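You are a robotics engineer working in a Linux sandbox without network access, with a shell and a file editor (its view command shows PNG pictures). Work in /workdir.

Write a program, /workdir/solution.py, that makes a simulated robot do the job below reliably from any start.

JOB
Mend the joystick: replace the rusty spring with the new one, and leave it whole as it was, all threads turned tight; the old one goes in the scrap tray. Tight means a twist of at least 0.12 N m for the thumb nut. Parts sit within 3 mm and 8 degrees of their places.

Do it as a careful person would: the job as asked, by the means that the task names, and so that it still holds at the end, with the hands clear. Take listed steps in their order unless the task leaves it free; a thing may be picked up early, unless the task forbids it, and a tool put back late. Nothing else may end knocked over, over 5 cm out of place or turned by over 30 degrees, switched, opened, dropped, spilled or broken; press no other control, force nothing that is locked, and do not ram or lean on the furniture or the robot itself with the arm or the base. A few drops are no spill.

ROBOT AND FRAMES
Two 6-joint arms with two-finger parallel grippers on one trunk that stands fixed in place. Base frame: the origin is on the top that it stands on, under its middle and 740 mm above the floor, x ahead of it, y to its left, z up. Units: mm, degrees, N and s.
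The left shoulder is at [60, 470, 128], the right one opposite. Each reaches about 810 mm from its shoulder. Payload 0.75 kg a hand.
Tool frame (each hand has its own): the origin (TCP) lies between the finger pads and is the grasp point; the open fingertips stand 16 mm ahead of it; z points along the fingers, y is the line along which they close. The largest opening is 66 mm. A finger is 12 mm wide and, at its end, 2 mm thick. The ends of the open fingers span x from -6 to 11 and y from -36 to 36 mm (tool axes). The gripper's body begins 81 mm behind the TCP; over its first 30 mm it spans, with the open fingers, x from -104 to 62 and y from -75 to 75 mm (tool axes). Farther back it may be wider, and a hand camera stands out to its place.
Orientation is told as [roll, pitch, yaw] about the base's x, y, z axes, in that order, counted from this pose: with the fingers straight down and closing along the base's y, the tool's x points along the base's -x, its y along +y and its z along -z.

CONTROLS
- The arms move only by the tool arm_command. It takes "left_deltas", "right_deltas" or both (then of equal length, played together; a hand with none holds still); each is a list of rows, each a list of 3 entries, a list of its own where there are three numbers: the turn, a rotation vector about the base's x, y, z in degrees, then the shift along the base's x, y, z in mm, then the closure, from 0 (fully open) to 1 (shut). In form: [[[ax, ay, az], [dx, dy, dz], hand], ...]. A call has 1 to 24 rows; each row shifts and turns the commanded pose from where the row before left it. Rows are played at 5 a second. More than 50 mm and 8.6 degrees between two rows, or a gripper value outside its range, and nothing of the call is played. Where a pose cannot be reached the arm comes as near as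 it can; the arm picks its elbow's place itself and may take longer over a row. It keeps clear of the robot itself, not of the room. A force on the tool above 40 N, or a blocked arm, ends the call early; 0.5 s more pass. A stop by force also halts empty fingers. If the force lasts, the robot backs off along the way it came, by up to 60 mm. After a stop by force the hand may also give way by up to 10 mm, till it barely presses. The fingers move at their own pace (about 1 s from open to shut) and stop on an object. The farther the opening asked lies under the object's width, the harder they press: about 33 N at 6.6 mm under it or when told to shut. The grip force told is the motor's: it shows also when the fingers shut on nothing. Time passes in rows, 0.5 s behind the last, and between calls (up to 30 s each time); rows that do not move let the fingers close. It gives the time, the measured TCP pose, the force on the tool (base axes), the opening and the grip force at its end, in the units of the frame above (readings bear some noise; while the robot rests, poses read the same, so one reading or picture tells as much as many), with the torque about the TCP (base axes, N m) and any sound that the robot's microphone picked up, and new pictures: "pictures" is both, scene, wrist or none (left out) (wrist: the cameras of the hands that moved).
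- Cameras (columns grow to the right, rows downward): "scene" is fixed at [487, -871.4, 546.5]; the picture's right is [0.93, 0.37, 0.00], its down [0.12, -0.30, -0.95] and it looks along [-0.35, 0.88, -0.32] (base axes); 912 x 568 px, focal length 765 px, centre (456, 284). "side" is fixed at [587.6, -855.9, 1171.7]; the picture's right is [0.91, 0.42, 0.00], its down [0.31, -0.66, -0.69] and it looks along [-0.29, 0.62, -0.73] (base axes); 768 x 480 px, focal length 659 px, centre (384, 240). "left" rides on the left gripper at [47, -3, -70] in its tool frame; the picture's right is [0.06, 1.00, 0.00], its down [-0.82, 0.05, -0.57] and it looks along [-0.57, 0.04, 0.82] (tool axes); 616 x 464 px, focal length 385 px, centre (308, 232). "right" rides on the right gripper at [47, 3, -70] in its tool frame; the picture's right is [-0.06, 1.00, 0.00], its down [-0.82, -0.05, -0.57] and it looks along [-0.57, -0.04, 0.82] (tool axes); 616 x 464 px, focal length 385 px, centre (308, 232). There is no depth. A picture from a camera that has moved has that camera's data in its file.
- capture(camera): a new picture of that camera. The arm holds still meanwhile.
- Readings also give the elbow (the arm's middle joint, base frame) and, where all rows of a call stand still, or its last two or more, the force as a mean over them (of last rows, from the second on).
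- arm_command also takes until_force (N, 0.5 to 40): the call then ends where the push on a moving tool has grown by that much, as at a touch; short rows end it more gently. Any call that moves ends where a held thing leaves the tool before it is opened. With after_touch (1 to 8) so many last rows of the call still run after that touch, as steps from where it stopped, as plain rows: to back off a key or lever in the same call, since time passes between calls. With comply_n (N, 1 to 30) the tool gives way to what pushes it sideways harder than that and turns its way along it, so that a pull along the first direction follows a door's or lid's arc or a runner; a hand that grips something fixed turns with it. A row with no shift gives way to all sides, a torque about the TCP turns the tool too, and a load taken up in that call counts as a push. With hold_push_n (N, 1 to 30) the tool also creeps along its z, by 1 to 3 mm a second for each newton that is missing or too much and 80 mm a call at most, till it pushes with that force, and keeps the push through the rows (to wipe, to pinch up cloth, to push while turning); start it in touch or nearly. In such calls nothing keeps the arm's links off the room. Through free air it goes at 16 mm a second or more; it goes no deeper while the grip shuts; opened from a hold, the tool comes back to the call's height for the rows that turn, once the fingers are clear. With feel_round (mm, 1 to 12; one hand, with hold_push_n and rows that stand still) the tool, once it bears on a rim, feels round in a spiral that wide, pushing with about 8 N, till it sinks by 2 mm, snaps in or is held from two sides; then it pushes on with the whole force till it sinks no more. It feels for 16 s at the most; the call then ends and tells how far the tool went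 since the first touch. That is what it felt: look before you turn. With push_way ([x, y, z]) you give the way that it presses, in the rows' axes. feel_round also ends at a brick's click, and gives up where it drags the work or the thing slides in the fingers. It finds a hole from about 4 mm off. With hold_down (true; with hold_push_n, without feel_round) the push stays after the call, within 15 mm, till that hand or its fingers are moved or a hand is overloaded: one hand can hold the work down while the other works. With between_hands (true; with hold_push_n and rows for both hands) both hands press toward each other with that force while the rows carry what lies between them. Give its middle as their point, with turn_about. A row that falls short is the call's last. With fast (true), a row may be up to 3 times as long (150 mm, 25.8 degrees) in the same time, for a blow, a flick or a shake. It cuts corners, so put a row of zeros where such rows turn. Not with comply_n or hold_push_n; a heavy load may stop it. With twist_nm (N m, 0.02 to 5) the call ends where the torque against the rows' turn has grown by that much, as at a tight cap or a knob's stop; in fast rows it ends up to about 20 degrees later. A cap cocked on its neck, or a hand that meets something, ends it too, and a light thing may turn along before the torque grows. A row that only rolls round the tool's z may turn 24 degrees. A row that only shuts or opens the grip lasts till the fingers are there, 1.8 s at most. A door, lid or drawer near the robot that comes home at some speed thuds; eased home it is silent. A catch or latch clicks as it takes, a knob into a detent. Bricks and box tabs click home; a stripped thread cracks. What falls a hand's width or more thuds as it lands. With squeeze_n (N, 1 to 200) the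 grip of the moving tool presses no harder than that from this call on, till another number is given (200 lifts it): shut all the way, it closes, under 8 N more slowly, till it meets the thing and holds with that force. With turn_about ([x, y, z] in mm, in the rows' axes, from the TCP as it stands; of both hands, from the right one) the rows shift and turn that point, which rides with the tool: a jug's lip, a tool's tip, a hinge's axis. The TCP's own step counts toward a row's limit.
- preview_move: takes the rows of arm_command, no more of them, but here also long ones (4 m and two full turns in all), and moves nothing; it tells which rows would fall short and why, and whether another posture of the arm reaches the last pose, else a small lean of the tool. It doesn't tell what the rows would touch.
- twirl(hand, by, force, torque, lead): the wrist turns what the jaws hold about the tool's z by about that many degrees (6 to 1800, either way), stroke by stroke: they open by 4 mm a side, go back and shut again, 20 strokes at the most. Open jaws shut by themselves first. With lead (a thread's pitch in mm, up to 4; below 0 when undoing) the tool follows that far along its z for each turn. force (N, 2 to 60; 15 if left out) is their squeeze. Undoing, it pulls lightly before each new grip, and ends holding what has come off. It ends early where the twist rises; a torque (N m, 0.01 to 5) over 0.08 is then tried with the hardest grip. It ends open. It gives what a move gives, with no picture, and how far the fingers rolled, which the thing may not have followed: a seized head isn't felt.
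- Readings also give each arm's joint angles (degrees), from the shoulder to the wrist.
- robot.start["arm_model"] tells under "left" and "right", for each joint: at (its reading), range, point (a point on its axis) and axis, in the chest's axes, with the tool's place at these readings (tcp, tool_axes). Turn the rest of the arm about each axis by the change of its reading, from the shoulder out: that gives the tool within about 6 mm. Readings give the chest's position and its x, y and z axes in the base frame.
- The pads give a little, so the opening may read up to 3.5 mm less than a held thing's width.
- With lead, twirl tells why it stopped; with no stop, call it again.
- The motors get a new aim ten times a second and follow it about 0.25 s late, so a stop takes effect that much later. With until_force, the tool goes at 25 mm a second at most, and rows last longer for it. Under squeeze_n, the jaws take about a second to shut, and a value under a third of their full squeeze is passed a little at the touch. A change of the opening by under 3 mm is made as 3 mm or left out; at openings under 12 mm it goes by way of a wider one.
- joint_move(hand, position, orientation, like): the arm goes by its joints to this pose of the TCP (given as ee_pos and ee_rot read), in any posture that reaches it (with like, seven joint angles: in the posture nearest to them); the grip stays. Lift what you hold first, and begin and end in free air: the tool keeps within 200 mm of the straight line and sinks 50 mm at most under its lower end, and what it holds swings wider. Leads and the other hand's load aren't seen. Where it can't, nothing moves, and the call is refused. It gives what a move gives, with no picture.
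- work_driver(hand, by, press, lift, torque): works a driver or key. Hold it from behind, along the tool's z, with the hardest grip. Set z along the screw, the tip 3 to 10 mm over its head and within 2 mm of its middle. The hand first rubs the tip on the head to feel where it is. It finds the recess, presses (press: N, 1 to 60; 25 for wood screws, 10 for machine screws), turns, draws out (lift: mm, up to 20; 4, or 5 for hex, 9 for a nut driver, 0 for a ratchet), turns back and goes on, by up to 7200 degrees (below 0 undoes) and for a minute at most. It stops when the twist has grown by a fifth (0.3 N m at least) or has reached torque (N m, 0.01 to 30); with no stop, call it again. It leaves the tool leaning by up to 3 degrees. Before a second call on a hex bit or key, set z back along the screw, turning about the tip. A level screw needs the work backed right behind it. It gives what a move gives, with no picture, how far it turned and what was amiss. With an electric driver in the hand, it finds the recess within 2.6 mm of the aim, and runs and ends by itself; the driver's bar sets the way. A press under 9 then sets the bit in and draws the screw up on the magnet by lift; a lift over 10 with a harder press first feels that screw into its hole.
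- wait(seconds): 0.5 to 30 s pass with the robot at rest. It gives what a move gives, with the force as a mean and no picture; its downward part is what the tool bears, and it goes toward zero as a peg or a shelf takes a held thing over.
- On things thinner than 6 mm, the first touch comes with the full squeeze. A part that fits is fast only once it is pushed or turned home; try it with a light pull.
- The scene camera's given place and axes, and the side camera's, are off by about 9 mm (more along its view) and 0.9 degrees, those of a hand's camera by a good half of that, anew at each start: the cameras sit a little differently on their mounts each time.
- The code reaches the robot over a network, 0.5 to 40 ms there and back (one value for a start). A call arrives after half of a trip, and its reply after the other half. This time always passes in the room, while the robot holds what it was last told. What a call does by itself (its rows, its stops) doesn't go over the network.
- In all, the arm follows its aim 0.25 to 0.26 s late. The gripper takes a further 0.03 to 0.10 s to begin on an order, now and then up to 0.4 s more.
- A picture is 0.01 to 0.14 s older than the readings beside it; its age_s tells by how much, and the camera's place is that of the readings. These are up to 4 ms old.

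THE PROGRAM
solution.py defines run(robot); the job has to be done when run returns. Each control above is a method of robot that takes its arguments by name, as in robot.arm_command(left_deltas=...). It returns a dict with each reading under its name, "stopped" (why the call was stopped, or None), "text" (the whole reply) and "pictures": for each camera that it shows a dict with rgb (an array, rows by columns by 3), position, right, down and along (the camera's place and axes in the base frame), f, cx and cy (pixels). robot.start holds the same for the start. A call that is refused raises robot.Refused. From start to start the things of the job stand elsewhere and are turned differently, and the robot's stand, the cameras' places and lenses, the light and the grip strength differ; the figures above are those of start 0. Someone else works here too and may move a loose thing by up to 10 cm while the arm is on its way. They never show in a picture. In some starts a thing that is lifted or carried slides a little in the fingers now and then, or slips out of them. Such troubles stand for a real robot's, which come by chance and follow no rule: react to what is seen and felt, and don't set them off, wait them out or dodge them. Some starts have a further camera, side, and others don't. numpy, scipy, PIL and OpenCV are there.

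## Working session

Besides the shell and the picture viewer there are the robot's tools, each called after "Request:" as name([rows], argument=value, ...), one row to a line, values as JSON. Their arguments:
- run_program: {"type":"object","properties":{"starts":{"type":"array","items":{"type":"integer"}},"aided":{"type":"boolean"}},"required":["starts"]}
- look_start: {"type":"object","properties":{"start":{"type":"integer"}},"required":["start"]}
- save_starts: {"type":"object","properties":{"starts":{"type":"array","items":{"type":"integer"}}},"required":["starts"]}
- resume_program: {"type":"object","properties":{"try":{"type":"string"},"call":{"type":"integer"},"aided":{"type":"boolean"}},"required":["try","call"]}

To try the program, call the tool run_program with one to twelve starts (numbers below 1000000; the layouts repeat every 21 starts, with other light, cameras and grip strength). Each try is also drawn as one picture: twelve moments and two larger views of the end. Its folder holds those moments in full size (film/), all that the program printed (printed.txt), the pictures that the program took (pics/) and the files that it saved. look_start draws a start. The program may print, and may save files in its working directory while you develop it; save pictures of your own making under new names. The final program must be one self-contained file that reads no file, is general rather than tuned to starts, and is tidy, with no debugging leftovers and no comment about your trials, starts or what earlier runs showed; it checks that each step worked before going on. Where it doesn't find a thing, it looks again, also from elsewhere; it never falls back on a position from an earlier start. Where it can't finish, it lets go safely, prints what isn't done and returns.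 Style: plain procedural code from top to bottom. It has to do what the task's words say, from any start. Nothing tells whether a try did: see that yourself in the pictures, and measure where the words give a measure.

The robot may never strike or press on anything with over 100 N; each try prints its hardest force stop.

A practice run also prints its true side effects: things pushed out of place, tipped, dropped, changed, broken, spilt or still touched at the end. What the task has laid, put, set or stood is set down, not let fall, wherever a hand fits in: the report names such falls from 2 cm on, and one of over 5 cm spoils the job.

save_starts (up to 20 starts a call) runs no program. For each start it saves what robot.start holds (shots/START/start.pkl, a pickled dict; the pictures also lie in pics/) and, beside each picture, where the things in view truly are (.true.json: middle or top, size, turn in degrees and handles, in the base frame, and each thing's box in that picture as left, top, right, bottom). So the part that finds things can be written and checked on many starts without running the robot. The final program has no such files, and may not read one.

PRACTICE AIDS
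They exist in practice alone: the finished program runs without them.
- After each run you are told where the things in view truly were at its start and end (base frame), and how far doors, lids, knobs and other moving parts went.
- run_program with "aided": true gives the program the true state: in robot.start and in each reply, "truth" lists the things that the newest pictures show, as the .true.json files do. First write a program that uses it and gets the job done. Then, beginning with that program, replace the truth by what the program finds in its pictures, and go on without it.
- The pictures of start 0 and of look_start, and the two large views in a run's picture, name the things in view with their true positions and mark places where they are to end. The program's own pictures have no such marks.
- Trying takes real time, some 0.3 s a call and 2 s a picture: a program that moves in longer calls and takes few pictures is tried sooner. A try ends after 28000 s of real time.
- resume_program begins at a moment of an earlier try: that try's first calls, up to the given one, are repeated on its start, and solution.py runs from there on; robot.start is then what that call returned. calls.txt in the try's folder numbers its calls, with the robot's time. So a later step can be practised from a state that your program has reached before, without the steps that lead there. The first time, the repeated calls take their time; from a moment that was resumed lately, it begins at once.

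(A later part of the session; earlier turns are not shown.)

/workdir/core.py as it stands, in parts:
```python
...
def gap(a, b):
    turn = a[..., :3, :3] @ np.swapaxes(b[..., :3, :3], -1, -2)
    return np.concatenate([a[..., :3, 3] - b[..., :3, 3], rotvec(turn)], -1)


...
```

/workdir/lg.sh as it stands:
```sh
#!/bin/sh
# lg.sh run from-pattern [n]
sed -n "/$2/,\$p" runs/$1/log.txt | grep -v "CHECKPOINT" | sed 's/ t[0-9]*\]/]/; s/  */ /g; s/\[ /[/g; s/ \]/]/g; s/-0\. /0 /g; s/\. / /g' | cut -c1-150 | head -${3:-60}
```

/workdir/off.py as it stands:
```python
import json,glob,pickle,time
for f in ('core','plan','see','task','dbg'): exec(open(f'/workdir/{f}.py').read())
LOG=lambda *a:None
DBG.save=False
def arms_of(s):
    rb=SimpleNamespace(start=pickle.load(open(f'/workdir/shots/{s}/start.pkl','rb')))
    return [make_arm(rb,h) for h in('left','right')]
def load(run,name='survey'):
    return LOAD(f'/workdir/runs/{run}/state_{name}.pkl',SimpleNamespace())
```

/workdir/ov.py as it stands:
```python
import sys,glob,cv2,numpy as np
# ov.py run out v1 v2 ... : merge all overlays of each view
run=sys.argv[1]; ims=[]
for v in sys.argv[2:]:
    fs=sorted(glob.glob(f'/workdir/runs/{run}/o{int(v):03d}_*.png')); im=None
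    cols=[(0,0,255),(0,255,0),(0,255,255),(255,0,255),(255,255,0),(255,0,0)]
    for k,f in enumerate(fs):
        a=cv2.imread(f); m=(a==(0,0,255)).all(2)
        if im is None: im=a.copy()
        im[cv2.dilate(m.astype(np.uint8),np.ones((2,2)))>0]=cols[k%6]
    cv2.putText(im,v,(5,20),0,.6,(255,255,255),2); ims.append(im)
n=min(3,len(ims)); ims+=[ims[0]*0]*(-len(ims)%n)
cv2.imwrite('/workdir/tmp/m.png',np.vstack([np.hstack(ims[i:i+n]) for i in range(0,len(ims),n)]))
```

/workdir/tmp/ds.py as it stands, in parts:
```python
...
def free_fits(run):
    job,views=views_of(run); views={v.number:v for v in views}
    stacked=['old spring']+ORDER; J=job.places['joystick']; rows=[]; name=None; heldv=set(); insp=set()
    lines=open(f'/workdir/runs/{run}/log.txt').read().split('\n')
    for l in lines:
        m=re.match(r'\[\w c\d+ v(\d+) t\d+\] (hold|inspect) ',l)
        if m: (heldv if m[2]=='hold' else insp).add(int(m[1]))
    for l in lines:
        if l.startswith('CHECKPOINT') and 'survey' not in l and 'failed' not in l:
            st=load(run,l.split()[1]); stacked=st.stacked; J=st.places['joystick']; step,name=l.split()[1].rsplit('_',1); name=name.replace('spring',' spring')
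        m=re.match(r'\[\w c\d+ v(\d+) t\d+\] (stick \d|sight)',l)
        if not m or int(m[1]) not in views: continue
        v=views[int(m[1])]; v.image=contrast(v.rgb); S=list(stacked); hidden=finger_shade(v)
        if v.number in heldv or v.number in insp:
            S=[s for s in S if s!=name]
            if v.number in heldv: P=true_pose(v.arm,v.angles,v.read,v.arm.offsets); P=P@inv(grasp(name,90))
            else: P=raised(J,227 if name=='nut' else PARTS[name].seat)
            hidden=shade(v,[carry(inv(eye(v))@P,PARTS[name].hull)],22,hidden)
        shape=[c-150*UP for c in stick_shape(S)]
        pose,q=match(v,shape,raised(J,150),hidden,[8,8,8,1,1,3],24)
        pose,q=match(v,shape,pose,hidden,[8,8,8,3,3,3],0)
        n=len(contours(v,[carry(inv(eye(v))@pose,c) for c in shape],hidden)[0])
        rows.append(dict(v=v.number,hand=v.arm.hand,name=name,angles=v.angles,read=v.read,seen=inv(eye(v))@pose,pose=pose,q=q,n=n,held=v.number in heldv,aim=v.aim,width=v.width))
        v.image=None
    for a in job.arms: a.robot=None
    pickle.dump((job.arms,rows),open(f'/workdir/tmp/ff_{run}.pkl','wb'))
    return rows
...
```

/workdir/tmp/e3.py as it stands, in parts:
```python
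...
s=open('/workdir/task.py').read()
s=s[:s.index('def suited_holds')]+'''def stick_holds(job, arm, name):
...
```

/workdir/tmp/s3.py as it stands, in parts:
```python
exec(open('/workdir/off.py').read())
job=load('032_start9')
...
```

Request:
run_program(starts=[2,6,8,9,11,12,13,14,15,16,17,18])

```text
start 2: the program ran to its end; ended at 1203 s after 926 calls; force stops 0; side effects: none; picture: runs/034_start2/film.png
truly, at the start (base frame, mm): new spring middle [135.0, 337.0, 15.0], turned -89.0 degrees; spring cup middle [100.0, 150.0, 88.0], turned -90.0 degrees; spacer collar middle [100.0, 150.0, 104.0], turned -90.0 degrees; hand rest middle [100.0, 150.0, 120.0], turned -90.0 degrees; rubber grip middle [100.0, 150.0, 158.0], turned -90.0 degrees; stick head middle [98.0, 150.0, 204.0], turned -90.0 degrees; thumb nut middle [100.0, 150.0, 229.0], turned -90.0 degrees; end cap middle [100.0, 150.0, 246.0], turned -90.0 degrees; rusty spring middle [100.0, 150.0, 65.0], turned -90.0 degrees; scrap top [30.0, -150.0, 4.0], turned -90.0 degrees; pliers middle [403.0, -393.0, 8.0], turned -75.0 degrees; joystick leaflet middle [480.0, 418.0, 133.0], turned -93.0 degrees; torch middle [550.0, -350.0, 22.0], turned -100.0 degrees; joystick base middle [100.0, 150.0, 123.0], turned -90.0 degrees
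truly, at the end (base frame, mm): new spring middle [102.0, 152.0, 65.0], turned -65.0 degrees; spring cup middle [101.0, 153.0, 88.0], turned -89.0 degrees; spacer collar middle [101.0, 153.0, 104.0], turned -99.0 degrees; hand rest middle [101.0, 153.0, 120.0], turned -89.0 degrees; rubber grip middle [100.0, 153.0, 158.0], turned -89.0 degrees; stick head middle [99.0, 153.0, 204.0], turned -89.0 degrees; thumb nut middle [101.0, 152.0, 229.0], turned 131.0 degrees; end cap middle [101.0, 152.0, 246.0], turned -100.0 degrees; rusty spring middle [19.0, -148.0, 19.0], turned -12.0 degrees; scrap top [30.0, -150.0, 4.0], turned -90.0 degrees; joystick leaflet middle [480.0, 418.0, 133.0], turned -93.0 degrees; pliers middle [403.0, -393.0, 8.0], turned -75.0 degrees; torch middle [550.0, -350.0, 22.0], turned -100.0 degrees
done

start 6: the program ran to its end; ended at 1291 s after 992 calls; force stops 0; side effects: none; picture: runs/034_start6/film.png
truly, at the start (base frame, mm): new spring middle [78.0, 340.0, 15.0], turned 112.0 degrees; spring cup middle [150.0, 150.0, 88.0], turned -90.0 degrees; spacer collar middle [150.0, 150.0, 104.0], turned -90.0 degrees; hand rest middle [150.0, 150.0, 120.0], turned -90.0 degrees; rubber grip middle [150.0, 150.0, 158.0], turned -90.0 degrees; stick head middle [148.0, 150.0, 204.0], turned -90.0 degrees; thumb nut middle [150.0, 150.0, 229.0], turned -90.0 degrees; end cap middle [150.0, 150.0, 246.0], turned -90.0 degrees; rusty spring middle [150.0, 150.0, 65.0], turned -90.0 degrees; joystick leaflet middle [480.0, 362.0, 133.0], turned -105.0 degrees; pliers middle [453.0, -393.0, 8.0], turned -75.0 degrees; joystick base middle [150.0, 150.0, 123.0], turned -90.0 degrees; torch middle [600.0,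 -350.0, 22.0], turned -100.0 degrees
truly, at the end (base frame, mm): new spring middle [150.0, 151.0, 65.0], turned -178.0 degrees; spring cup middle [150.0, 151.0, 88.0], turned -88.0 degrees; spacer collar middle [149.0, 151.0, 104.0], turned -88.0 degrees; hand rest middle [149.0, 151.0, 120.0], turned -90.0 degrees; rubber grip middle [150.0, 151.0, 158.0], turned -90.0 degrees; stick head middle [149.0, 150.0, 204.0], turned -90.0 degrees; thumb nut middle [150.0, 151.0, 229.0], turned 117.0 degrees; end cap middle [150.0, 151.0, 246.0], turned -93.0 degrees; rusty spring middle [68.0, -150.0, 19.0], turned 0.0 degrees; scrap top [80.0, -150.0, 4.0], turned -90.0 degrees; joystick base middle [150.0, 151.0, 123.0], turned -90.0 degrees; pliers middle [453.0, -393.0, 8.0], turned -75.0 degrees; scrap tray middle [80.0, -150.0, 13.0], turned -90.0 degrees; joystick leaflet middle [480.0, 362.0, 133.0], turned -105.0 degrees
FAILED Trouble('the cap does not go onto its seat') install cap 989

start 8: the program ran to its end; ended at 1410 s after 1109 calls; force stops 0; side effects: none; picture: runs/034_start8/film.png
truly, at the start (base frame, mm): new spring middle [21.0, 267.0, 15.0], turned -41.0 degrees; spring cup middle [150.0, 100.0, 88.0], turned -90.0 degrees; spacer collar middle [150.0, 100.0, 104.0], turned -90.0 degrees; hand rest middle [150.0, 100.0, 120.0], turned -90.0 degrees; rubber grip middle [150.0, 100.0, 158.0], turned -90.0 degrees; stick head middle [148.0, 100.0, 204.0], turned -90.0 degrees; thumb nut middle [150.0, 100.0, 229.0], turned -90.0 degrees; end cap middle [150.0, 100.0, 246.0], turned -90.0 degrees; rusty spring middle [150.0, 100.0, 65.0], turned -90.0 degrees; scrap top [80.0, -200.0, 4.0], turned -90.0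 degrees; joystick leaflet middle [370.0, 342.0, 133.0], turned -83.0 degrees; pliers middle [453.0, -443.0, 8.0], turned -75.0 degrees; joystick base middle [150.0, 100.0, 123.0], turned -90.0 degrees; torch middle [600.0, -400.0, 22.0], turned -100.0 degrees
truly, at the end (base frame, mm): new spring middle [153.0, 111.0, 65.0], turned 121.0 degrees; spring cup middle [153.0, 111.0, 88.0], turned -89.0 degrees; spacer collar middle [152.0, 111.0, 104.0], turned -89.0 degrees; hand rest middle [152.0, 111.0, 120.0], turned -85.0 degrees; rubber grip middle [152.0, 111.0, 158.0], turned -88.0 degrees; stick head middle [151.0, 111.0, 204.0], turned -88.0 degrees; thumb nut middle [152.0, 111.0, 229.0], turned 138.0 degrees; end cap middle [152.0, 111.0, 246.0], turned -86.0 degrees; rusty spring middle [67.0, -199.0, 19.0], turned -41.0 degrees; scrap top [80.0, -200.0, 4.0], turned -90.0 degrees; joystick leaflet middle [370.0, 342.0, 133.0], turned -83.0 degrees; pliers middle [453.0, -443.0, 8.0], turned -75.0 degrees
done

start 9: the program ran to its end; ended at 1035 s after 770 calls; force stops 0; side effects: fs rest is still touched; picture: runs/034_start9/film.png
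truly, at the start (base frame, mm): new spring middle [265.0, -185.0, 15.0], turned 167.0 degrees; spring cup middle [150.0, 100.0, 88.0], turned 90.0 degrees; spacer collar middle [150.0, 100.0, 104.0], turned 90.0 degrees; hand rest middle [150.0, 100.0, 120.0], turned 90.0 degrees; rubber grip middle [150.0, 100.0, 158.0], turned 90.0 degrees; stick head middle [152.0, 100.0, 204.0], turned 90.0 degrees; thumb nut middle [150.0, 100.0, 229.0], turned 90.0 degrees; end cap middle [150.0, 100.0, 246.0], turned 90.0 degrees; rusty spring middle [150.0, 100.0, 65.0], turned 90.0 degrees; scrap top [220.0, 400.0, 4.0], turned 90.0 degrees; scrap tray middle [220.0, 400.0, 13.0], turned 90.0 degrees; joystick base middle [150.0, 100.0, 123.0], turned 90.0 degrees
truly, at the end (base frame, mm): new spring middle [150.0, 101.0, 65.0], turned -4.0 degrees; spring cup middle [149.0, 101.0, 88.0], turned 90.0 degrees; spacer collar middle [149.0, 101.0, 104.0], turned -70.0 degrees; hand rest middle [-123.0, 288.0, 32.0], turned -40.0 degrees; rubber grip middle [111.0, 252.0, 30.0], turned 40.0 degrees; stick head middle [202.0, 253.0, 16.0], turned 20.0 degrees; thumb nut middle [291.0, 143.0, 8.0], turned 174.0 degrees; end cap middle [292.0, 54.0, 8.0], turned 18.0 degrees; rusty spring middle [208.0, 400.0, 19.0], turned 45.0 degrees; scrap top [220.0, 400.0, 4.0], turned 90.0 degrees; joystick base middle [150.0, 101.0, 123.0], turned 90.0 degrees; pliers middle [-153.0, 643.0, 8.0], turned 105.0 degrees; scrap tray middle [220.0, 400.0, 13.0], turned 90.0 degrees; torch middle [-300.0, 600.0, 22.0], turned 80.0 degrees; joystick leaflet middle [-199.0, -145.0, 133.0], turned 103.0 degrees
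FAILED Trouble('the joystick could not be reached') install rest 767

start 11: the program ran to its end; ended at 1429 s after 1105 calls; force stops 0; side effects: none; picture: runs/034_start11/film.png
truly, at the start (base frame, mm): new spring middle [139.0, 313.0, 15.0], turned 41.0 degrees; spring cup middle [150.0, 100.0, 88.0], turned -90.0 degrees; spacer collar middle [150.0, 100.0, 104.0], turned -90.0 degrees; hand rest middle [150.0, 100.0, 120.0], turned -90.0 degrees; rubber grip middle [150.0, 100.0, 158.0], turned -90.0 degrees; stick head middle [148.0, 100.0, 204.0], turned -90.0 degrees; thumb nut middle [150.0, 100.0, 229.0], turned -90.0 degrees; end cap middle [150.0, 100.0, 246.0], turned -90.0 degrees; rusty spring middle [150.0, 100.0, 65.0], turned -90.0 degrees; scrap top [80.0, -200.0, 4.0], turned -90.0 degrees; joystick leaflet middle [416.0, 468.0, 133.0], turned -99.0 degrees; pliers middle [453.0, -443.0, 8.0], turned -75.0 degrees; torch middle [600.0, -400.0, 22.0], turned -100.0 degrees; joystick base middle [150.0, 100.0, 123.0], turned -90.0 degrees
truly, at the end (base frame, mm): new spring middle [150.0, 102.0, 65.0], turned -179.0 degrees; spring cup middle [150.0, 103.0, 88.0], turned -79.0 degrees; spacer collar middle [151.0, 102.0, 104.0], turned -89.0 degrees; hand rest middle [150.0, 103.0, 120.0], turned -90.0 degrees; rubber grip middle [150.0, 102.0, 158.0], turned -90.0 degrees; stick head middle [148.0, 102.0, 204.0], turned -90.0 degrees; thumb nut middle [150.0, 102.0, 229.0], turned 122.0 degrees; end cap middle [150.0, 102.0, 246.0], turned -90.0 degrees; rusty spring middle [68.0, -200.0, 19.0], turned -43.0 degrees; scrap top [80.0, -200.0, 4.0], turned -90.0 degrees; joystick leaflet middle [416.0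, 468.0, 133.0], turned -99.0 degrees; pliers middle [453.0, -443.0, 8.0], turned -75.0 degrees
done

start 12: the program ran to its end; ended at 1314 s after 1027 calls; force stops 0; side effects: none; picture: runs/034_start12/film.png
truly, at the start (base frame, mm): new spring middle [22.0, 242.0, 15.0], turned -6.0 degrees; spring cup middle [150.0, 100.0, 88.0], turned -90.0 degrees; spacer collar middle [150.0, 100.0, 104.0], turned -90.0 degrees; hand rest middle [150.0, 100.0, 120.0], turned -90.0 degrees; rubber grip middle [150.0, 100.0, 158.0], turned -90.0 degrees; stick head middle [148.0, 100.0, 204.0], turned -90.0 degrees; thumb nut middle [150.0, 100.0, 229.0], turned -90.0 degrees; end cap middle [150.0, 100.0, 246.0], turned -90.0 degrees; rusty spring middle [150.0, 100.0, 65.0], turned -90.0 degrees; pliers middle [453.0, -443.0, 8.0], turned -75.0 degrees; joystick leaflet middle [425.0, 496.0, 133.0], turned -91.0 degrees; torch middle [600.0, -400.0, 22.0], turned -100.0 degrees; joystick base middle [150.0, 100.0, 123.0], turned -90.0 degrees
truly, at the end (base frame, mm): new spring middle [149.0, 104.0, 65.0], turned 20.0 degrees; spring cup middle [149.0, 105.0, 88.0], turned -93.0 degrees; spacer collar middle [149.0, 104.0, 104.0], turned -93.0 degrees; hand rest middle [148.0, 105.0, 120.0], turned -93.0 degrees; rubber grip middle [148.0, 105.0, 158.0], turned -93.0 degrees; stick head middle [147.0, 105.0, 204.0], turned -93.0 degrees; thumb nut middle [149.0, 104.0, 229.0], turned 130.0 degrees; end cap middle [149.0, 104.0, 246.0], turned -84.0 degrees; rusty spring middle [68.0, -199.0, 19.0], turned -40.0 degrees; scrap top [80.0, -200.0, 4.0], turned -90.0 degrees; joystick leaflet middle [425.0, 496.0, 133.0], turned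 -91.0 degrees; pliers middle [453.0, -443.0, 8.0], turned -75.0 degrees
done

start 13: the program ran to its end; ended at 1530 s after 1159 calls; force stops 0; side effects: none; picture: runs/034_start13/film.png
truly, at the start (base frame, mm): new spring middle [25.0, 151.0, 15.0], turned 126.0 degrees; spring cup middle [150.0, 50.0, 88.0], turned -90.0 degrees; spacer collar middle [150.0, 50.0, 104.0], turned -90.0 degrees; hand rest middle [150.0, 50.0, 120.0], turned -90.0 degrees; rubber grip middle [150.0, 50.0, 158.0], turned -90.0 degrees; stick head middle [148.0, 50.0, 204.0], turned -90.0 degrees; thumb nut middle [150.0, 50.0, 229.0], turned -90.0 degrees; end cap middle [150.0, 50.0, 246.0], turned -90.0 degrees; rusty spring middle [150.0, 50.0, 65.0], turned -90.0 degrees; scrap top [80.0, -250.0, 4.0], turned -90.0 degrees; pliers middle [453.0, -493.0, 8.0], turned -75.0 degrees; joystick leaflet middle [380.0, 416.0, 133.0], turned -92.0 degrees; joystick base middle [150.0, 50.0, 123.0], turned -90.0 degrees; torch middle [600.0, -450.0, 22.0], turned -100.0 degrees; scrap tray middle [80.0, -250.0, 13.0], turned -90.0 degrees
truly, at the end (base frame, mm): new spring middle [148.0, 59.0, 65.0], turned -136.0 degrees; spring cup middle [147.0, 59.0, 88.0], turned -88.0 degrees; spacer collar middle [148.0, 59.0, 104.0], turned -89.0 degrees; hand rest middle [147.0, 59.0, 120.0], turned -91.0 degrees; rubber grip middle [147.0, 59.0, 158.0], turned -91.0 degrees; stick head middle [146.0, 59.0, 204.0], turned -91.0 degrees; thumb nut middle [148.0, 59.0, 229.0], turned 135.0 degrees; end cap middle [148.0, 59.0, 246.0], turned -83.0 degrees; rusty spring middle [67.0, -250.0, 19.0], turned -59.0 degrees; scrap top [80.0, -250.0, 4.0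], turned -90.0 degrees; joystick leaflet middle [380.0, 416.0, 133.0], turned -92.0 degrees; pliers middle [453.0, -493.0, 8.0], turned -75.0 degrees
done

start 14: the program ran to its end; ended at 1323 s after 1043 calls; force stops 0; side effects: none; picture: runs/034_start14/film.png
truly, at the start (base frame, mm): new spring middle [50.0, 335.0, 15.0], turned -113.0 degrees; spring cup middle [150.0, 100.0, 88.0], turned -90.0 degrees; hand rest middle [150.0, 100.0, 120.0], turned -90.0 degrees; rubber grip middle [150.0, 100.0, 158.0], turned -90.0 degrees; stick head middle [148.0, 100.0, 204.0], turned -90.0 degrees; thumb nut middle [150.0, 100.0, 229.0], turned -90.0 degrees; end cap middle [150.0, 100.0, 246.0], turned -90.0 degrees; rusty spring middle [150.0, 100.0, 65.0], turned -90.0 degrees; scrap top [80.0, -200.0, 4.0], turned -90.0 degrees; joystick leaflet middle [457.0, 339.0, 133.0], turned -79.0 degrees; pliers middle [453.0, -443.0, 8.0], turned -75.0 degrees; joystick base middle [150.0, 100.0, 123.0], turned -90.0 degrees; torch middle [600.0, -400.0, 22.0], turned -100.0 degrees
truly, at the end (base frame, mm): new spring middle [152.0, 102.0, 65.0], turned -12.0 degrees; spring cup middle [150.0, 103.0, 88.0], turned -95.0 degrees; spacer collar middle [150.0, 104.0, 104.0], turned -96.0 degrees; hand rest middle [150.0, 103.0, 120.0], turned -89.0 degrees; rubber grip middle [150.0, 102.0, 158.0], turned -89.0 degrees; stick head middle [149.0, 102.0, 204.0], turned -90.0 degrees; thumb nut middle [150.0, 103.0, 229.0], turned 126.0 degrees; end cap middle [150.0, 103.0, 246.0], turned -97.0 degrees; rusty spring middle [69.0, -201.0, 19.0], turned -41.0 degrees; scrap top [80.0, -200.0, 4.0], turned -90.0 degrees; joystick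 leaflet middle [457.0, 339.0, 133.0], turned -79.0 degrees; pliers middle [453.0, -443.0, 8.0], turned -75.0 degrees
done

start 15: the program ran to its end; ended at 1325 s after 1069 calls; force stops 0; side effects: none; picture: runs/034_start15/film.png
truly, at the start (base frame, mm): new spring middle [180.0, 198.0, 15.0], turned -91.0 degrees; spring cup middle [150.0, 50.0, 88.0], turned -90.0 degrees; spacer collar middle [150.0, 50.0, 104.0], turned -90.0 degrees; hand rest middle [150.0, 50.0, 120.0], turned -90.0 degrees; rubber grip middle [150.0, 50.0, 158.0], turned -90.0 degrees; stick head middle [148.0, 50.0, 204.0], turned -90.0 degrees; thumb nut middle [150.0, 50.0, 229.0], turned -90.0 degrees; end cap middle [150.0, 50.0, 246.0], turned -90.0 degrees; rusty spring middle [150.0, 50.0, 65.0], turned -90.0 degrees; scrap top [80.0, -250.0, 4.0], turned -90.0 degrees; pliers middle [453.0, -493.0, 8.0], turned -75.0 degrees; joystick leaflet middle [427.0, 370.0, 133.0], turned -74.0 degrees; joystick base middle [150.0, 50.0, 123.0], turned -90.0 degrees; torch middle [600.0, -450.0, 22.0], turned -100.0 degrees; scrap tray middle [80.0, -250.0, 13.0], turned -90.0 degrees
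truly, at the end (base frame, mm): new spring middle [155.0, 68.0, 65.0], turned -136.0 degrees; spring cup middle [155.0, 67.0, 88.0], turned -73.0 degrees; spacer collar middle [154.0, 68.0, 104.0], turned -84.0 degrees; hand rest middle [155.0, 68.0, 120.0], turned -82.0 degrees; rubber grip middle [154.0, 68.0, 158.0], turned -82.0 degrees; stick head middle [153.0, 67.0, 204.0], turned -82.0 degrees; thumb nut middle [155.0, 67.0, 229.0], turned 123.0 degrees; end cap middle [155.0, 67.0, 246.0], turned -95.0 degrees; rusty spring middle [69.0, -250.0, 19.0], turned -50.0 degrees; scrap top [80.0, -250.0, 4.0], turned -90.0 degrees; joystick leaflet middle [427.0, 370.0, 133.0], turned -74.0 degrees; pliers middle [453.0, -493.0, 8.0], turned -75.0 degrees
done

start 16: the program ran to its end; ended at 1311 s after 1011 calls; force stops 0; side effects: none; picture: runs/034_start16/film.png
truly, at the start (base frame, mm): new spring middle [23.0, 99.0, 15.0], turned 114.0 degrees; spring cup middle [150.0, 100.0, 88.0], turned -90.0 degrees; spacer collar middle [150.0, 100.0, 104.0], turned -90.0 degrees; hand rest middle [150.0, 100.0, 120.0], turned -90.0 degrees; rubber grip middle [150.0, 100.0, 158.0], turned -90.0 degrees; stick head middle [148.0, 100.0, 204.0], turned -90.0 degrees; thumb nut middle [150.0, 100.0, 229.0], turned -90.0 degrees; end cap middle [150.0, 100.0, 246.0], turned -90.0 degrees; rusty spring middle [150.0, 100.0, 65.0], turned -90.0 degrees; scrap top [80.0, -200.0, 4.0], turned -90.0 degrees; pliers middle [453.0, -443.0, 8.0], turned -75.0 degrees; joystick leaflet middle [419.0, 481.0, 133.0], turned -98.0 degrees; joystick base middle [150.0, 100.0, 123.0], turned -90.0 degrees; torch middle [600.0, -400.0, 22.0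], turned -100.0 degrees
truly, at the end (base frame, mm): new spring middle [150.0, 105.0, 65.0], turned 75.0 degrees; spring cup middle [149.0, 105.0, 88.0], turned -91.0 degrees; spacer collar middle [149.0, 105.0, 104.0], turned -90.0 degrees; hand rest middle [149.0, 105.0, 120.0], turned -90.0 degrees; rubber grip middle [149.0, 105.0, 158.0], turned -90.0 degrees; stick head middle [148.0, 105.0, 204.0], turned -90.0 degrees; thumb nut middle [149.0, 104.0, 229.0], turned 33.0 degrees; end cap middle [149.0, 104.0, 246.0], turned 54.0 degrees; rusty spring middle [68.0, -199.0, 19.0], turned -44.0 degrees; scrap top [80.0, -200.0, 4.0], turned -90.0 degrees; joystick leaflet middle [419.0, 481.0, 133.0], turned -98.0 degrees; pliers middle [453.0, -443.0, 8.0], turned -75.0 degrees
done

start 17: the program ran to its end; ended at 1370 s after 1009 calls; force stops 0; side effects: none; picture: runs/034_start17/film.png
truly, at the start (base frame, mm): new spring middle [126.0, 249.0, 15.0], turned -22.0 degrees; spring cup middle [150.0, 100.0, 88.0], turned -90.0 degrees; spacer collar middle [150.0, 100.0, 104.0], turned -90.0 degrees; hand rest middle [150.0, 100.0, 120.0], turned -90.0 degrees; rubber grip middle [150.0, 100.0, 158.0], turned -90.0 degrees; stick head middle [148.0, 100.0, 204.0], turned -90.0 degrees; thumb nut middle [150.0, 100.0, 229.0], turned -90.0 degrees; end cap middle [150.0, 100.0, 246.0], turned -90.0 degrees; rusty spring middle [150.0, 100.0, 65.0], turned -90.0 degrees; joystick leaflet middle [398.0, 259.0, 133.0], turned -99.0 degrees; pliers middle [453.0, -443.0, 8.0], turned -75.0 degrees; torch middle [600.0, -400.0, 22.0], turned -100.0 degrees; joystick base middle [150.0, 100.0, 123.0], turned -90.0 degrees
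truly, at the end (base frame, mm): new spring middle [143.0, 108.0, 65.0], turned 125.0 degrees; spring cup middle [143.0, 107.0, 88.0], turned -97.0 degrees; spacer collar middle [142.0, 107.0, 104.0], turned -115.0 degrees; hand rest middle [142.0, 108.0, 120.0], turned -95.0 degrees; rubber grip middle [143.0, 107.0, 158.0], turned 84.0 degrees; stick head middle [141.0, 108.0, 204.0], turned -96.0 degrees; thumb nut middle [143.0, 108.0, 229.0], turned 116.0 degrees; end cap middle [143.0, 108.0, 246.0], turned -88.0 degrees; rusty spring middle [67.0, -184.0, 19.0], turned -70.0 degrees; scrap top [80.0, -200.0, 4.0], turned -90.0 degrees; joystick leaflet middle [398.0, 259.0, 133.0], turned -99.0 degrees; pliers middle [453.0, -443.0, 8.0], turned -75.0 degrees
done

start 18: the program ran to its end; ended at 1269 s after 1011 calls; force stops 0; side effects: none; picture: runs/034_start18/film.png
truly, at the start (base frame, mm): new spring middle [23.0, 336.0, 15.0], turned -165.0 degrees; spring cup middle [150.0, 100.0, 88.0], turned -90.0 degrees; spacer collar middle [150.0, 100.0, 104.0], turned -90.0 degrees; hand rest middle [150.0, 100.0, 120.0], turned -90.0 degrees; rubber grip middle [150.0, 100.0, 158.0], turned -90.0 degrees; stick head middle [148.0, 100.0, 204.0], turned -90.0 degrees; thumb nut middle [150.0, 100.0, 229.0], turned -90.0 degrees; end cap middle [150.0, 100.0, 246.0], turned -90.0 degrees; rusty spring middle [150.0, 100.0, 65.0], turned -90.0 degrees; scrap top [80.0, -200.0, 4.0], turned -90.0 degrees; joystick leaflet middle [418.0, 413.0, 133.0], turned -78.0 degrees; pliers middle [453.0, -443.0, 8.0], turned -75.0 degrees; joystick base middle [150.0, 100.0, 123.0], turned -90.0 degrees; torch middle [600.0, -400.0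, 22.0], turned -100.0 degrees
truly, at the end (base frame, mm): new spring middle [150.0, 106.0, 65.0], turned -90.0 degrees; spring cup middle [150.0, 106.0, 88.0], turned -79.0 degrees; spacer collar middle [149.0, 106.0, 104.0], turned -89.0 degrees; hand rest middle [149.0, 106.0, 120.0], turned -89.0 degrees; rubber grip middle [150.0, 106.0, 158.0], turned -89.0 degrees; stick head middle [148.0, 106.0, 204.0], turned -89.0 degrees; thumb nut middle [149.0, 105.0, 229.0], turned 116.0 degrees; end cap middle [149.0, 105.0, 246.0], turned -81.0 degrees; rusty spring middle [69.0, -200.0, 19.0], turned -41.0 degrees; scrap top [80.0, -200.0, 4.0], turned -90.0 degrees; joystick leaflet middle [418.0, 413.0, 133.0], turned -78.0 degrees; pliers middle [453.0, -443.0, 8.0], turned -75.0 degrees
done
```

```bash
cd /workdir; echo == 6; sh lg.sh 034_start6 "===== install cap" 40 | grep -v "^ \|press\|stick" | cut -c1-130; echo == 9; sh lg.sh 034_start9 "===== install rest" 12 | cut -c1-150; echo == 17; grep -n "hunted\|SLIP\|FAILED" runs/034_*/log.txt | cut -c10-140
```

```text
== 6
[l c940 v121] ===== install cap
[l c946 v122] spot cap [0.96, 0.96] [-0.3 0 -2.8 0 -0.1 -0.]
[l c953 v122] closed on cap width 16.8 miss [1.2 -0.2 0.3 -0.2 -0.2 0.2] F [0.4 -0.3 0.4]
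[l c955 v123] hold cap [1.0, 1.0] [-0.2 -0.1 -2.2 0 0 -0.]
[l c960 v124] hold cap [1.0, 1.0] [0 -0.2 0.2 0 0 -0.]
[l c963 v125] hold cap [0.92, 0.92] [0 -0.3 0.4 0 0 -0.]
[l c964 v125] down 250.0 [0.4 0.5 -0.3 0.1 0.1 0.1] F [2.1 -8.2 4.3]
[l c965 v125] down 242.5 [0.2 1.2 0.2 -0.1 0 0.2] F [2.7 -7.8 4.5]
[l c966 v125] down 241 [0.6 0.6 -0.4 -0.2 -0.2 0.2] F [1.1 -2.8 3.6]
[l c976 v125] !! ['heard: snap'] [149.6 149.1 256.4] [-0.7 0.9 26.9]
[l c981 v126] inspect cap q 0.50 [-4.2 -1.2 7.8 -0.1 0 0.1]
[l c986 v126] FAILED closing on cap width 0.0 miss [0.1 0.4 -1.1 0.5 0 0.] F [-0.6 0.1 -0.8]
Traceback (most recent call last):
<run_path>.Trouble: the cap does not go onto its seat
== 9
[l c752 v95] ===== install rest
[l c759 v96] spot rest [0.81, 0.82] [-0.1 0.2 -1.6 -0.3 0.3 0.2]
[l c765 v96] closed on rest width 54.8 miss [0.4 -0.2 0.7 -0.1 0.1 0.1] F [-0.6 0.6 -0.2]
[l c767 v97] hold rest [0.97, 0.98] [0.1 0.1 -1.6 0.1 0.1 -0.1]
[l c767 v97] no route to [161.2 100.7 291.9] 0 room [55.6 27.]
Traceback (most recent call last):
 File "solution.py", line 1583, in run
 persist(job, step, name)
 ~~~~~~~^^^^^^^^^^^^^^^^^
 File "solution.py", line 1518, in persist
 return step(job, name)
 File "solution.py", line 1483, in install
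== 17
start14/log.txt:278:[l c657 v86 t840] hunted collar [-29.7 -83.7   0.    0.    0.  140. ]
start17/log.txt:318:[l c743 v95 t1011] hunted grip [-71.2 -24.6   0.    0.    0.  142.9]
start6/log.txt:426:[l c986 v126 t1287] FAILED closing on cap width 0.0 miss [ 0.1  0.4 -1.1  0.5 -0.   0. ] F [-0.6  0.1 -0.8]
```

```bash
cd /workdir && cat > tmp/drift.py <<'E'
exec(open('/workdir/off.py').read())
for run in sys.argv[1:]:
    cps=[l.split() for l in open(f'/workdir/runs/{run}/log.txt') if l.startswith('CHECKPOINT')]
    out=[]; last=None
    for _,n,_,c in cps[1:]:
        J=pickle.load(open(f'/workdir/runs/{run}/state_{n}.pkl','rb'))[2].places['joystick']
        if last is not None:
            g=gap(J,last[0]); d=np.hypot(*g[:2])
            if d>3 or abs(g[5])>2 or int(c)-last[2]>(135 if 'nut' in last[1] else 75): out.append('%s(%d) %.0f,%.0f,%.0fd'%(last[1].replace('remove','r').replace('install','i'),int(c)-last[2],g[0],g[1],g[5]))
        last=(J,n,int(c))
    print(run,'; '.join(out))
E
python3 tmp/drift.py $(ls runs | grep ^034)
```

```text
034_start11 i_newspring(125) -0,-0,-0d; i_grip(93) 1,2,0d
034_start12 i_nut(131) -2,4,-3d
034_start13 i_grip(84) -0,5,-1d; i_head(127) -1,1,-0d; i_nut(112) -2,4,-1d
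034_start14 i_newspring(76) 1,-1,-0d; i_grip(79) -1,0,0d
034_start15 r_nut(117) 5,16,8d; i_grip(95) 1,2,0d
034_start16 i_newspring(78) -1,-1,0d; i_nut(112) -2,3,-1d
034_start17 i_nut(125) -8,7,-5d
034_start18 r_nut(102) 0,4,1d; i_grip(78) 0,2,0d
034_start2 r_nut(97) -0,3,1d
034_start6 
034_start8 r_nut(107) 1,7,3d; i_rest(155) 2,1,0d; i_nut(109) -2,5,-1d
034_start9 i_collar(102) -0,0,0d
```

```bash
cd /workdir && sh lg.sh 034_start15 "===== remove nut" 40 | cut -c1-120; python3 ov.py 034_start6 126; cp tmp/m.png tmp/m1.png; python3 ov.py 034_start15 33 35; python3 -c "
import cv2,numpy as np
cv2.imwrite('tmp/m.png',np.hstack([cv2.imread('tmp/m1.png'),cv2.imread('tmp/m.png')]))"
```

```text
[l c178 v28] ===== remove nut
[l c184 v29] stick 316 [0.94, 0.94] [-0.2 -0.1 -1.5 0 0 -0.]
[l c189 v30] stick 253 [0.89, 0.89] [-0.6 1.4 -1.5 0.1 0.1 0.1]
[l c189 v30] inspect nut q 0.89 [0.8 0.5 1.9 0 -0.1 -0.1]
[l c196 v30] nut grip miss [0.2 -2.2 -1.1 0 0 -0.2] width 19.8 z 243.1
[l c197 v30] stroke 0 width 19.5 T [-0.05, -0.13, -0.16] F [1.5 -2.2 3.8]
[l c201 v31] stick 262 [0.92, 0.93] [0.2 1 -1.3 0 0 0.5]
[l c201 v31] inspect nut q 0.90 [0.6 0.5 2.5 0 0 -0.5]
[l c206 v31] nut grip miss [0.5 -0.6 0.4 -0.2 -0.1 -0.] width 19.8 z 242.1
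[l c207 v31] stroke 1 width 19.8 T [-0.16, -0.03, -0.09] F [-2.4 11.1 -9.3]
[l c211 v32] stick 257 [0.15, 0.95] [3.7 4.5 -1.1 0 0 3.4]
[l c211 v32] inspect nut q 0.87 [0.7 0.5 3.4 0 0 -3.4]
[l c218 v32] nut grip miss [0.8 -1 1.6 -0.5 -0.1 0.1] width 19.8 z 241.4
[l c219 v32] stroke 2 width 19.8 T [-0.06, 0.03, -0.08] F [1.4 -2.1 1.3]
[l c223 v33] stick 268 [0.58, 0.94] [1.2 2.7 -1.2 0 0.1 1.5]
[l c223 v33] inspect nut q 0.93 [1.1 0.5 4.5 0 0 -1.5]
[l c227 v33] nut grip miss [0.4 -0.3 -0.3 0.1 -0.1 -0.] width 19.5 z 243.9
[l c228 v33] stroke 3 width 19.5 T [-0.19, -0.1, -0.09] F [-1.2 3.7 0.8]
[l c232 v34] stick 258 [0.65, 0.9] [0.6 2.6 -1.5 0 0 1.3]
[l c232 v34] inspect nut q 0.92 [0.8 0.6 5.2 -0.1 0 -1.3]
[l c238 v34] nut grip miss [-0.6 0.3 -0.1 0.1 -0.1 -0.] width 19.8 z 244.2
[l c239 v34] stroke 4 width 19.8 T [0.07, -0.03, -0.15] F [-1.8 8.4 -0.2]
[l c243 v35] stick 271 [0.92, 0.92] [0 0 -1.4 0 0.1 -0.1]
[l c243 v35] inspect nut q 0.93 [0.9 0.5 6.2 0 0 0.1]
[l c250 v35] nut grip miss [1.1 0.2 -2.6 0.2 0.1 0.] width 19.5 z 247.1
[l c251 v35] stroke 5 width 19.2 T [0.18, 0.03, -0.13] F [0 4.5 0.7]
[l c255 v36] stick 264 [0.94, 0.94] [-0.2 0 -1.3 0 0.1 -0.]
[l c255 v36] inspect nut q 0.89 [0.7 0.5 7 0 0 0.]
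[l c260 v36] nut grip miss [0.5 -0.7 0.5 0 0 0.1] width 19.8 z 244.0
[l c261 v36] stroke 6 width 19.8 T [-0.09, 0.06, -0.09] F [0.2 -1.3 3.5]
[l c265 v37] stick 237 [0.6, 0.92] [-0.2 4.2 -1.4 0 0 1.1]
[l c265 v37] inspect nut q 0.88 [0.9 0.7 7.8 0 0 -1.1]
[l c270 v37] nut grip miss [0.2 0.5 0.1 0.2 0 0.1] width 19.8 z 246.3
[l c271 v37] stroke 7 width 19.8 T [0.18, 0.1, -0.07] F [-0.1 -6.5 4.5]
[l c272 v37] pull -0.0 lead [2 -0.5 7.7] F [-0.4 1.1 -0.6]
[l c273 v37] pull 2.2 lead [2.2 -1 8.5] F [-2.1 5.8 -4.9]
[l c274 v37] pull 6.1 lead [1.9 -1 7.6] F [-2.1 6.8 -6.]
[l c275 v37] pull 9.8 lead [2 -1.1 7.1] F [-1.3 7.4 -7.3]
[l c277 v38] hold nut [0.88, 0.92] [-0.1 0 -0.5 0 0 -0.]
[l c277 v38] stick 284 [0.92, 0.92] [0.6 0 -1.4 0 0 -0.3]
```

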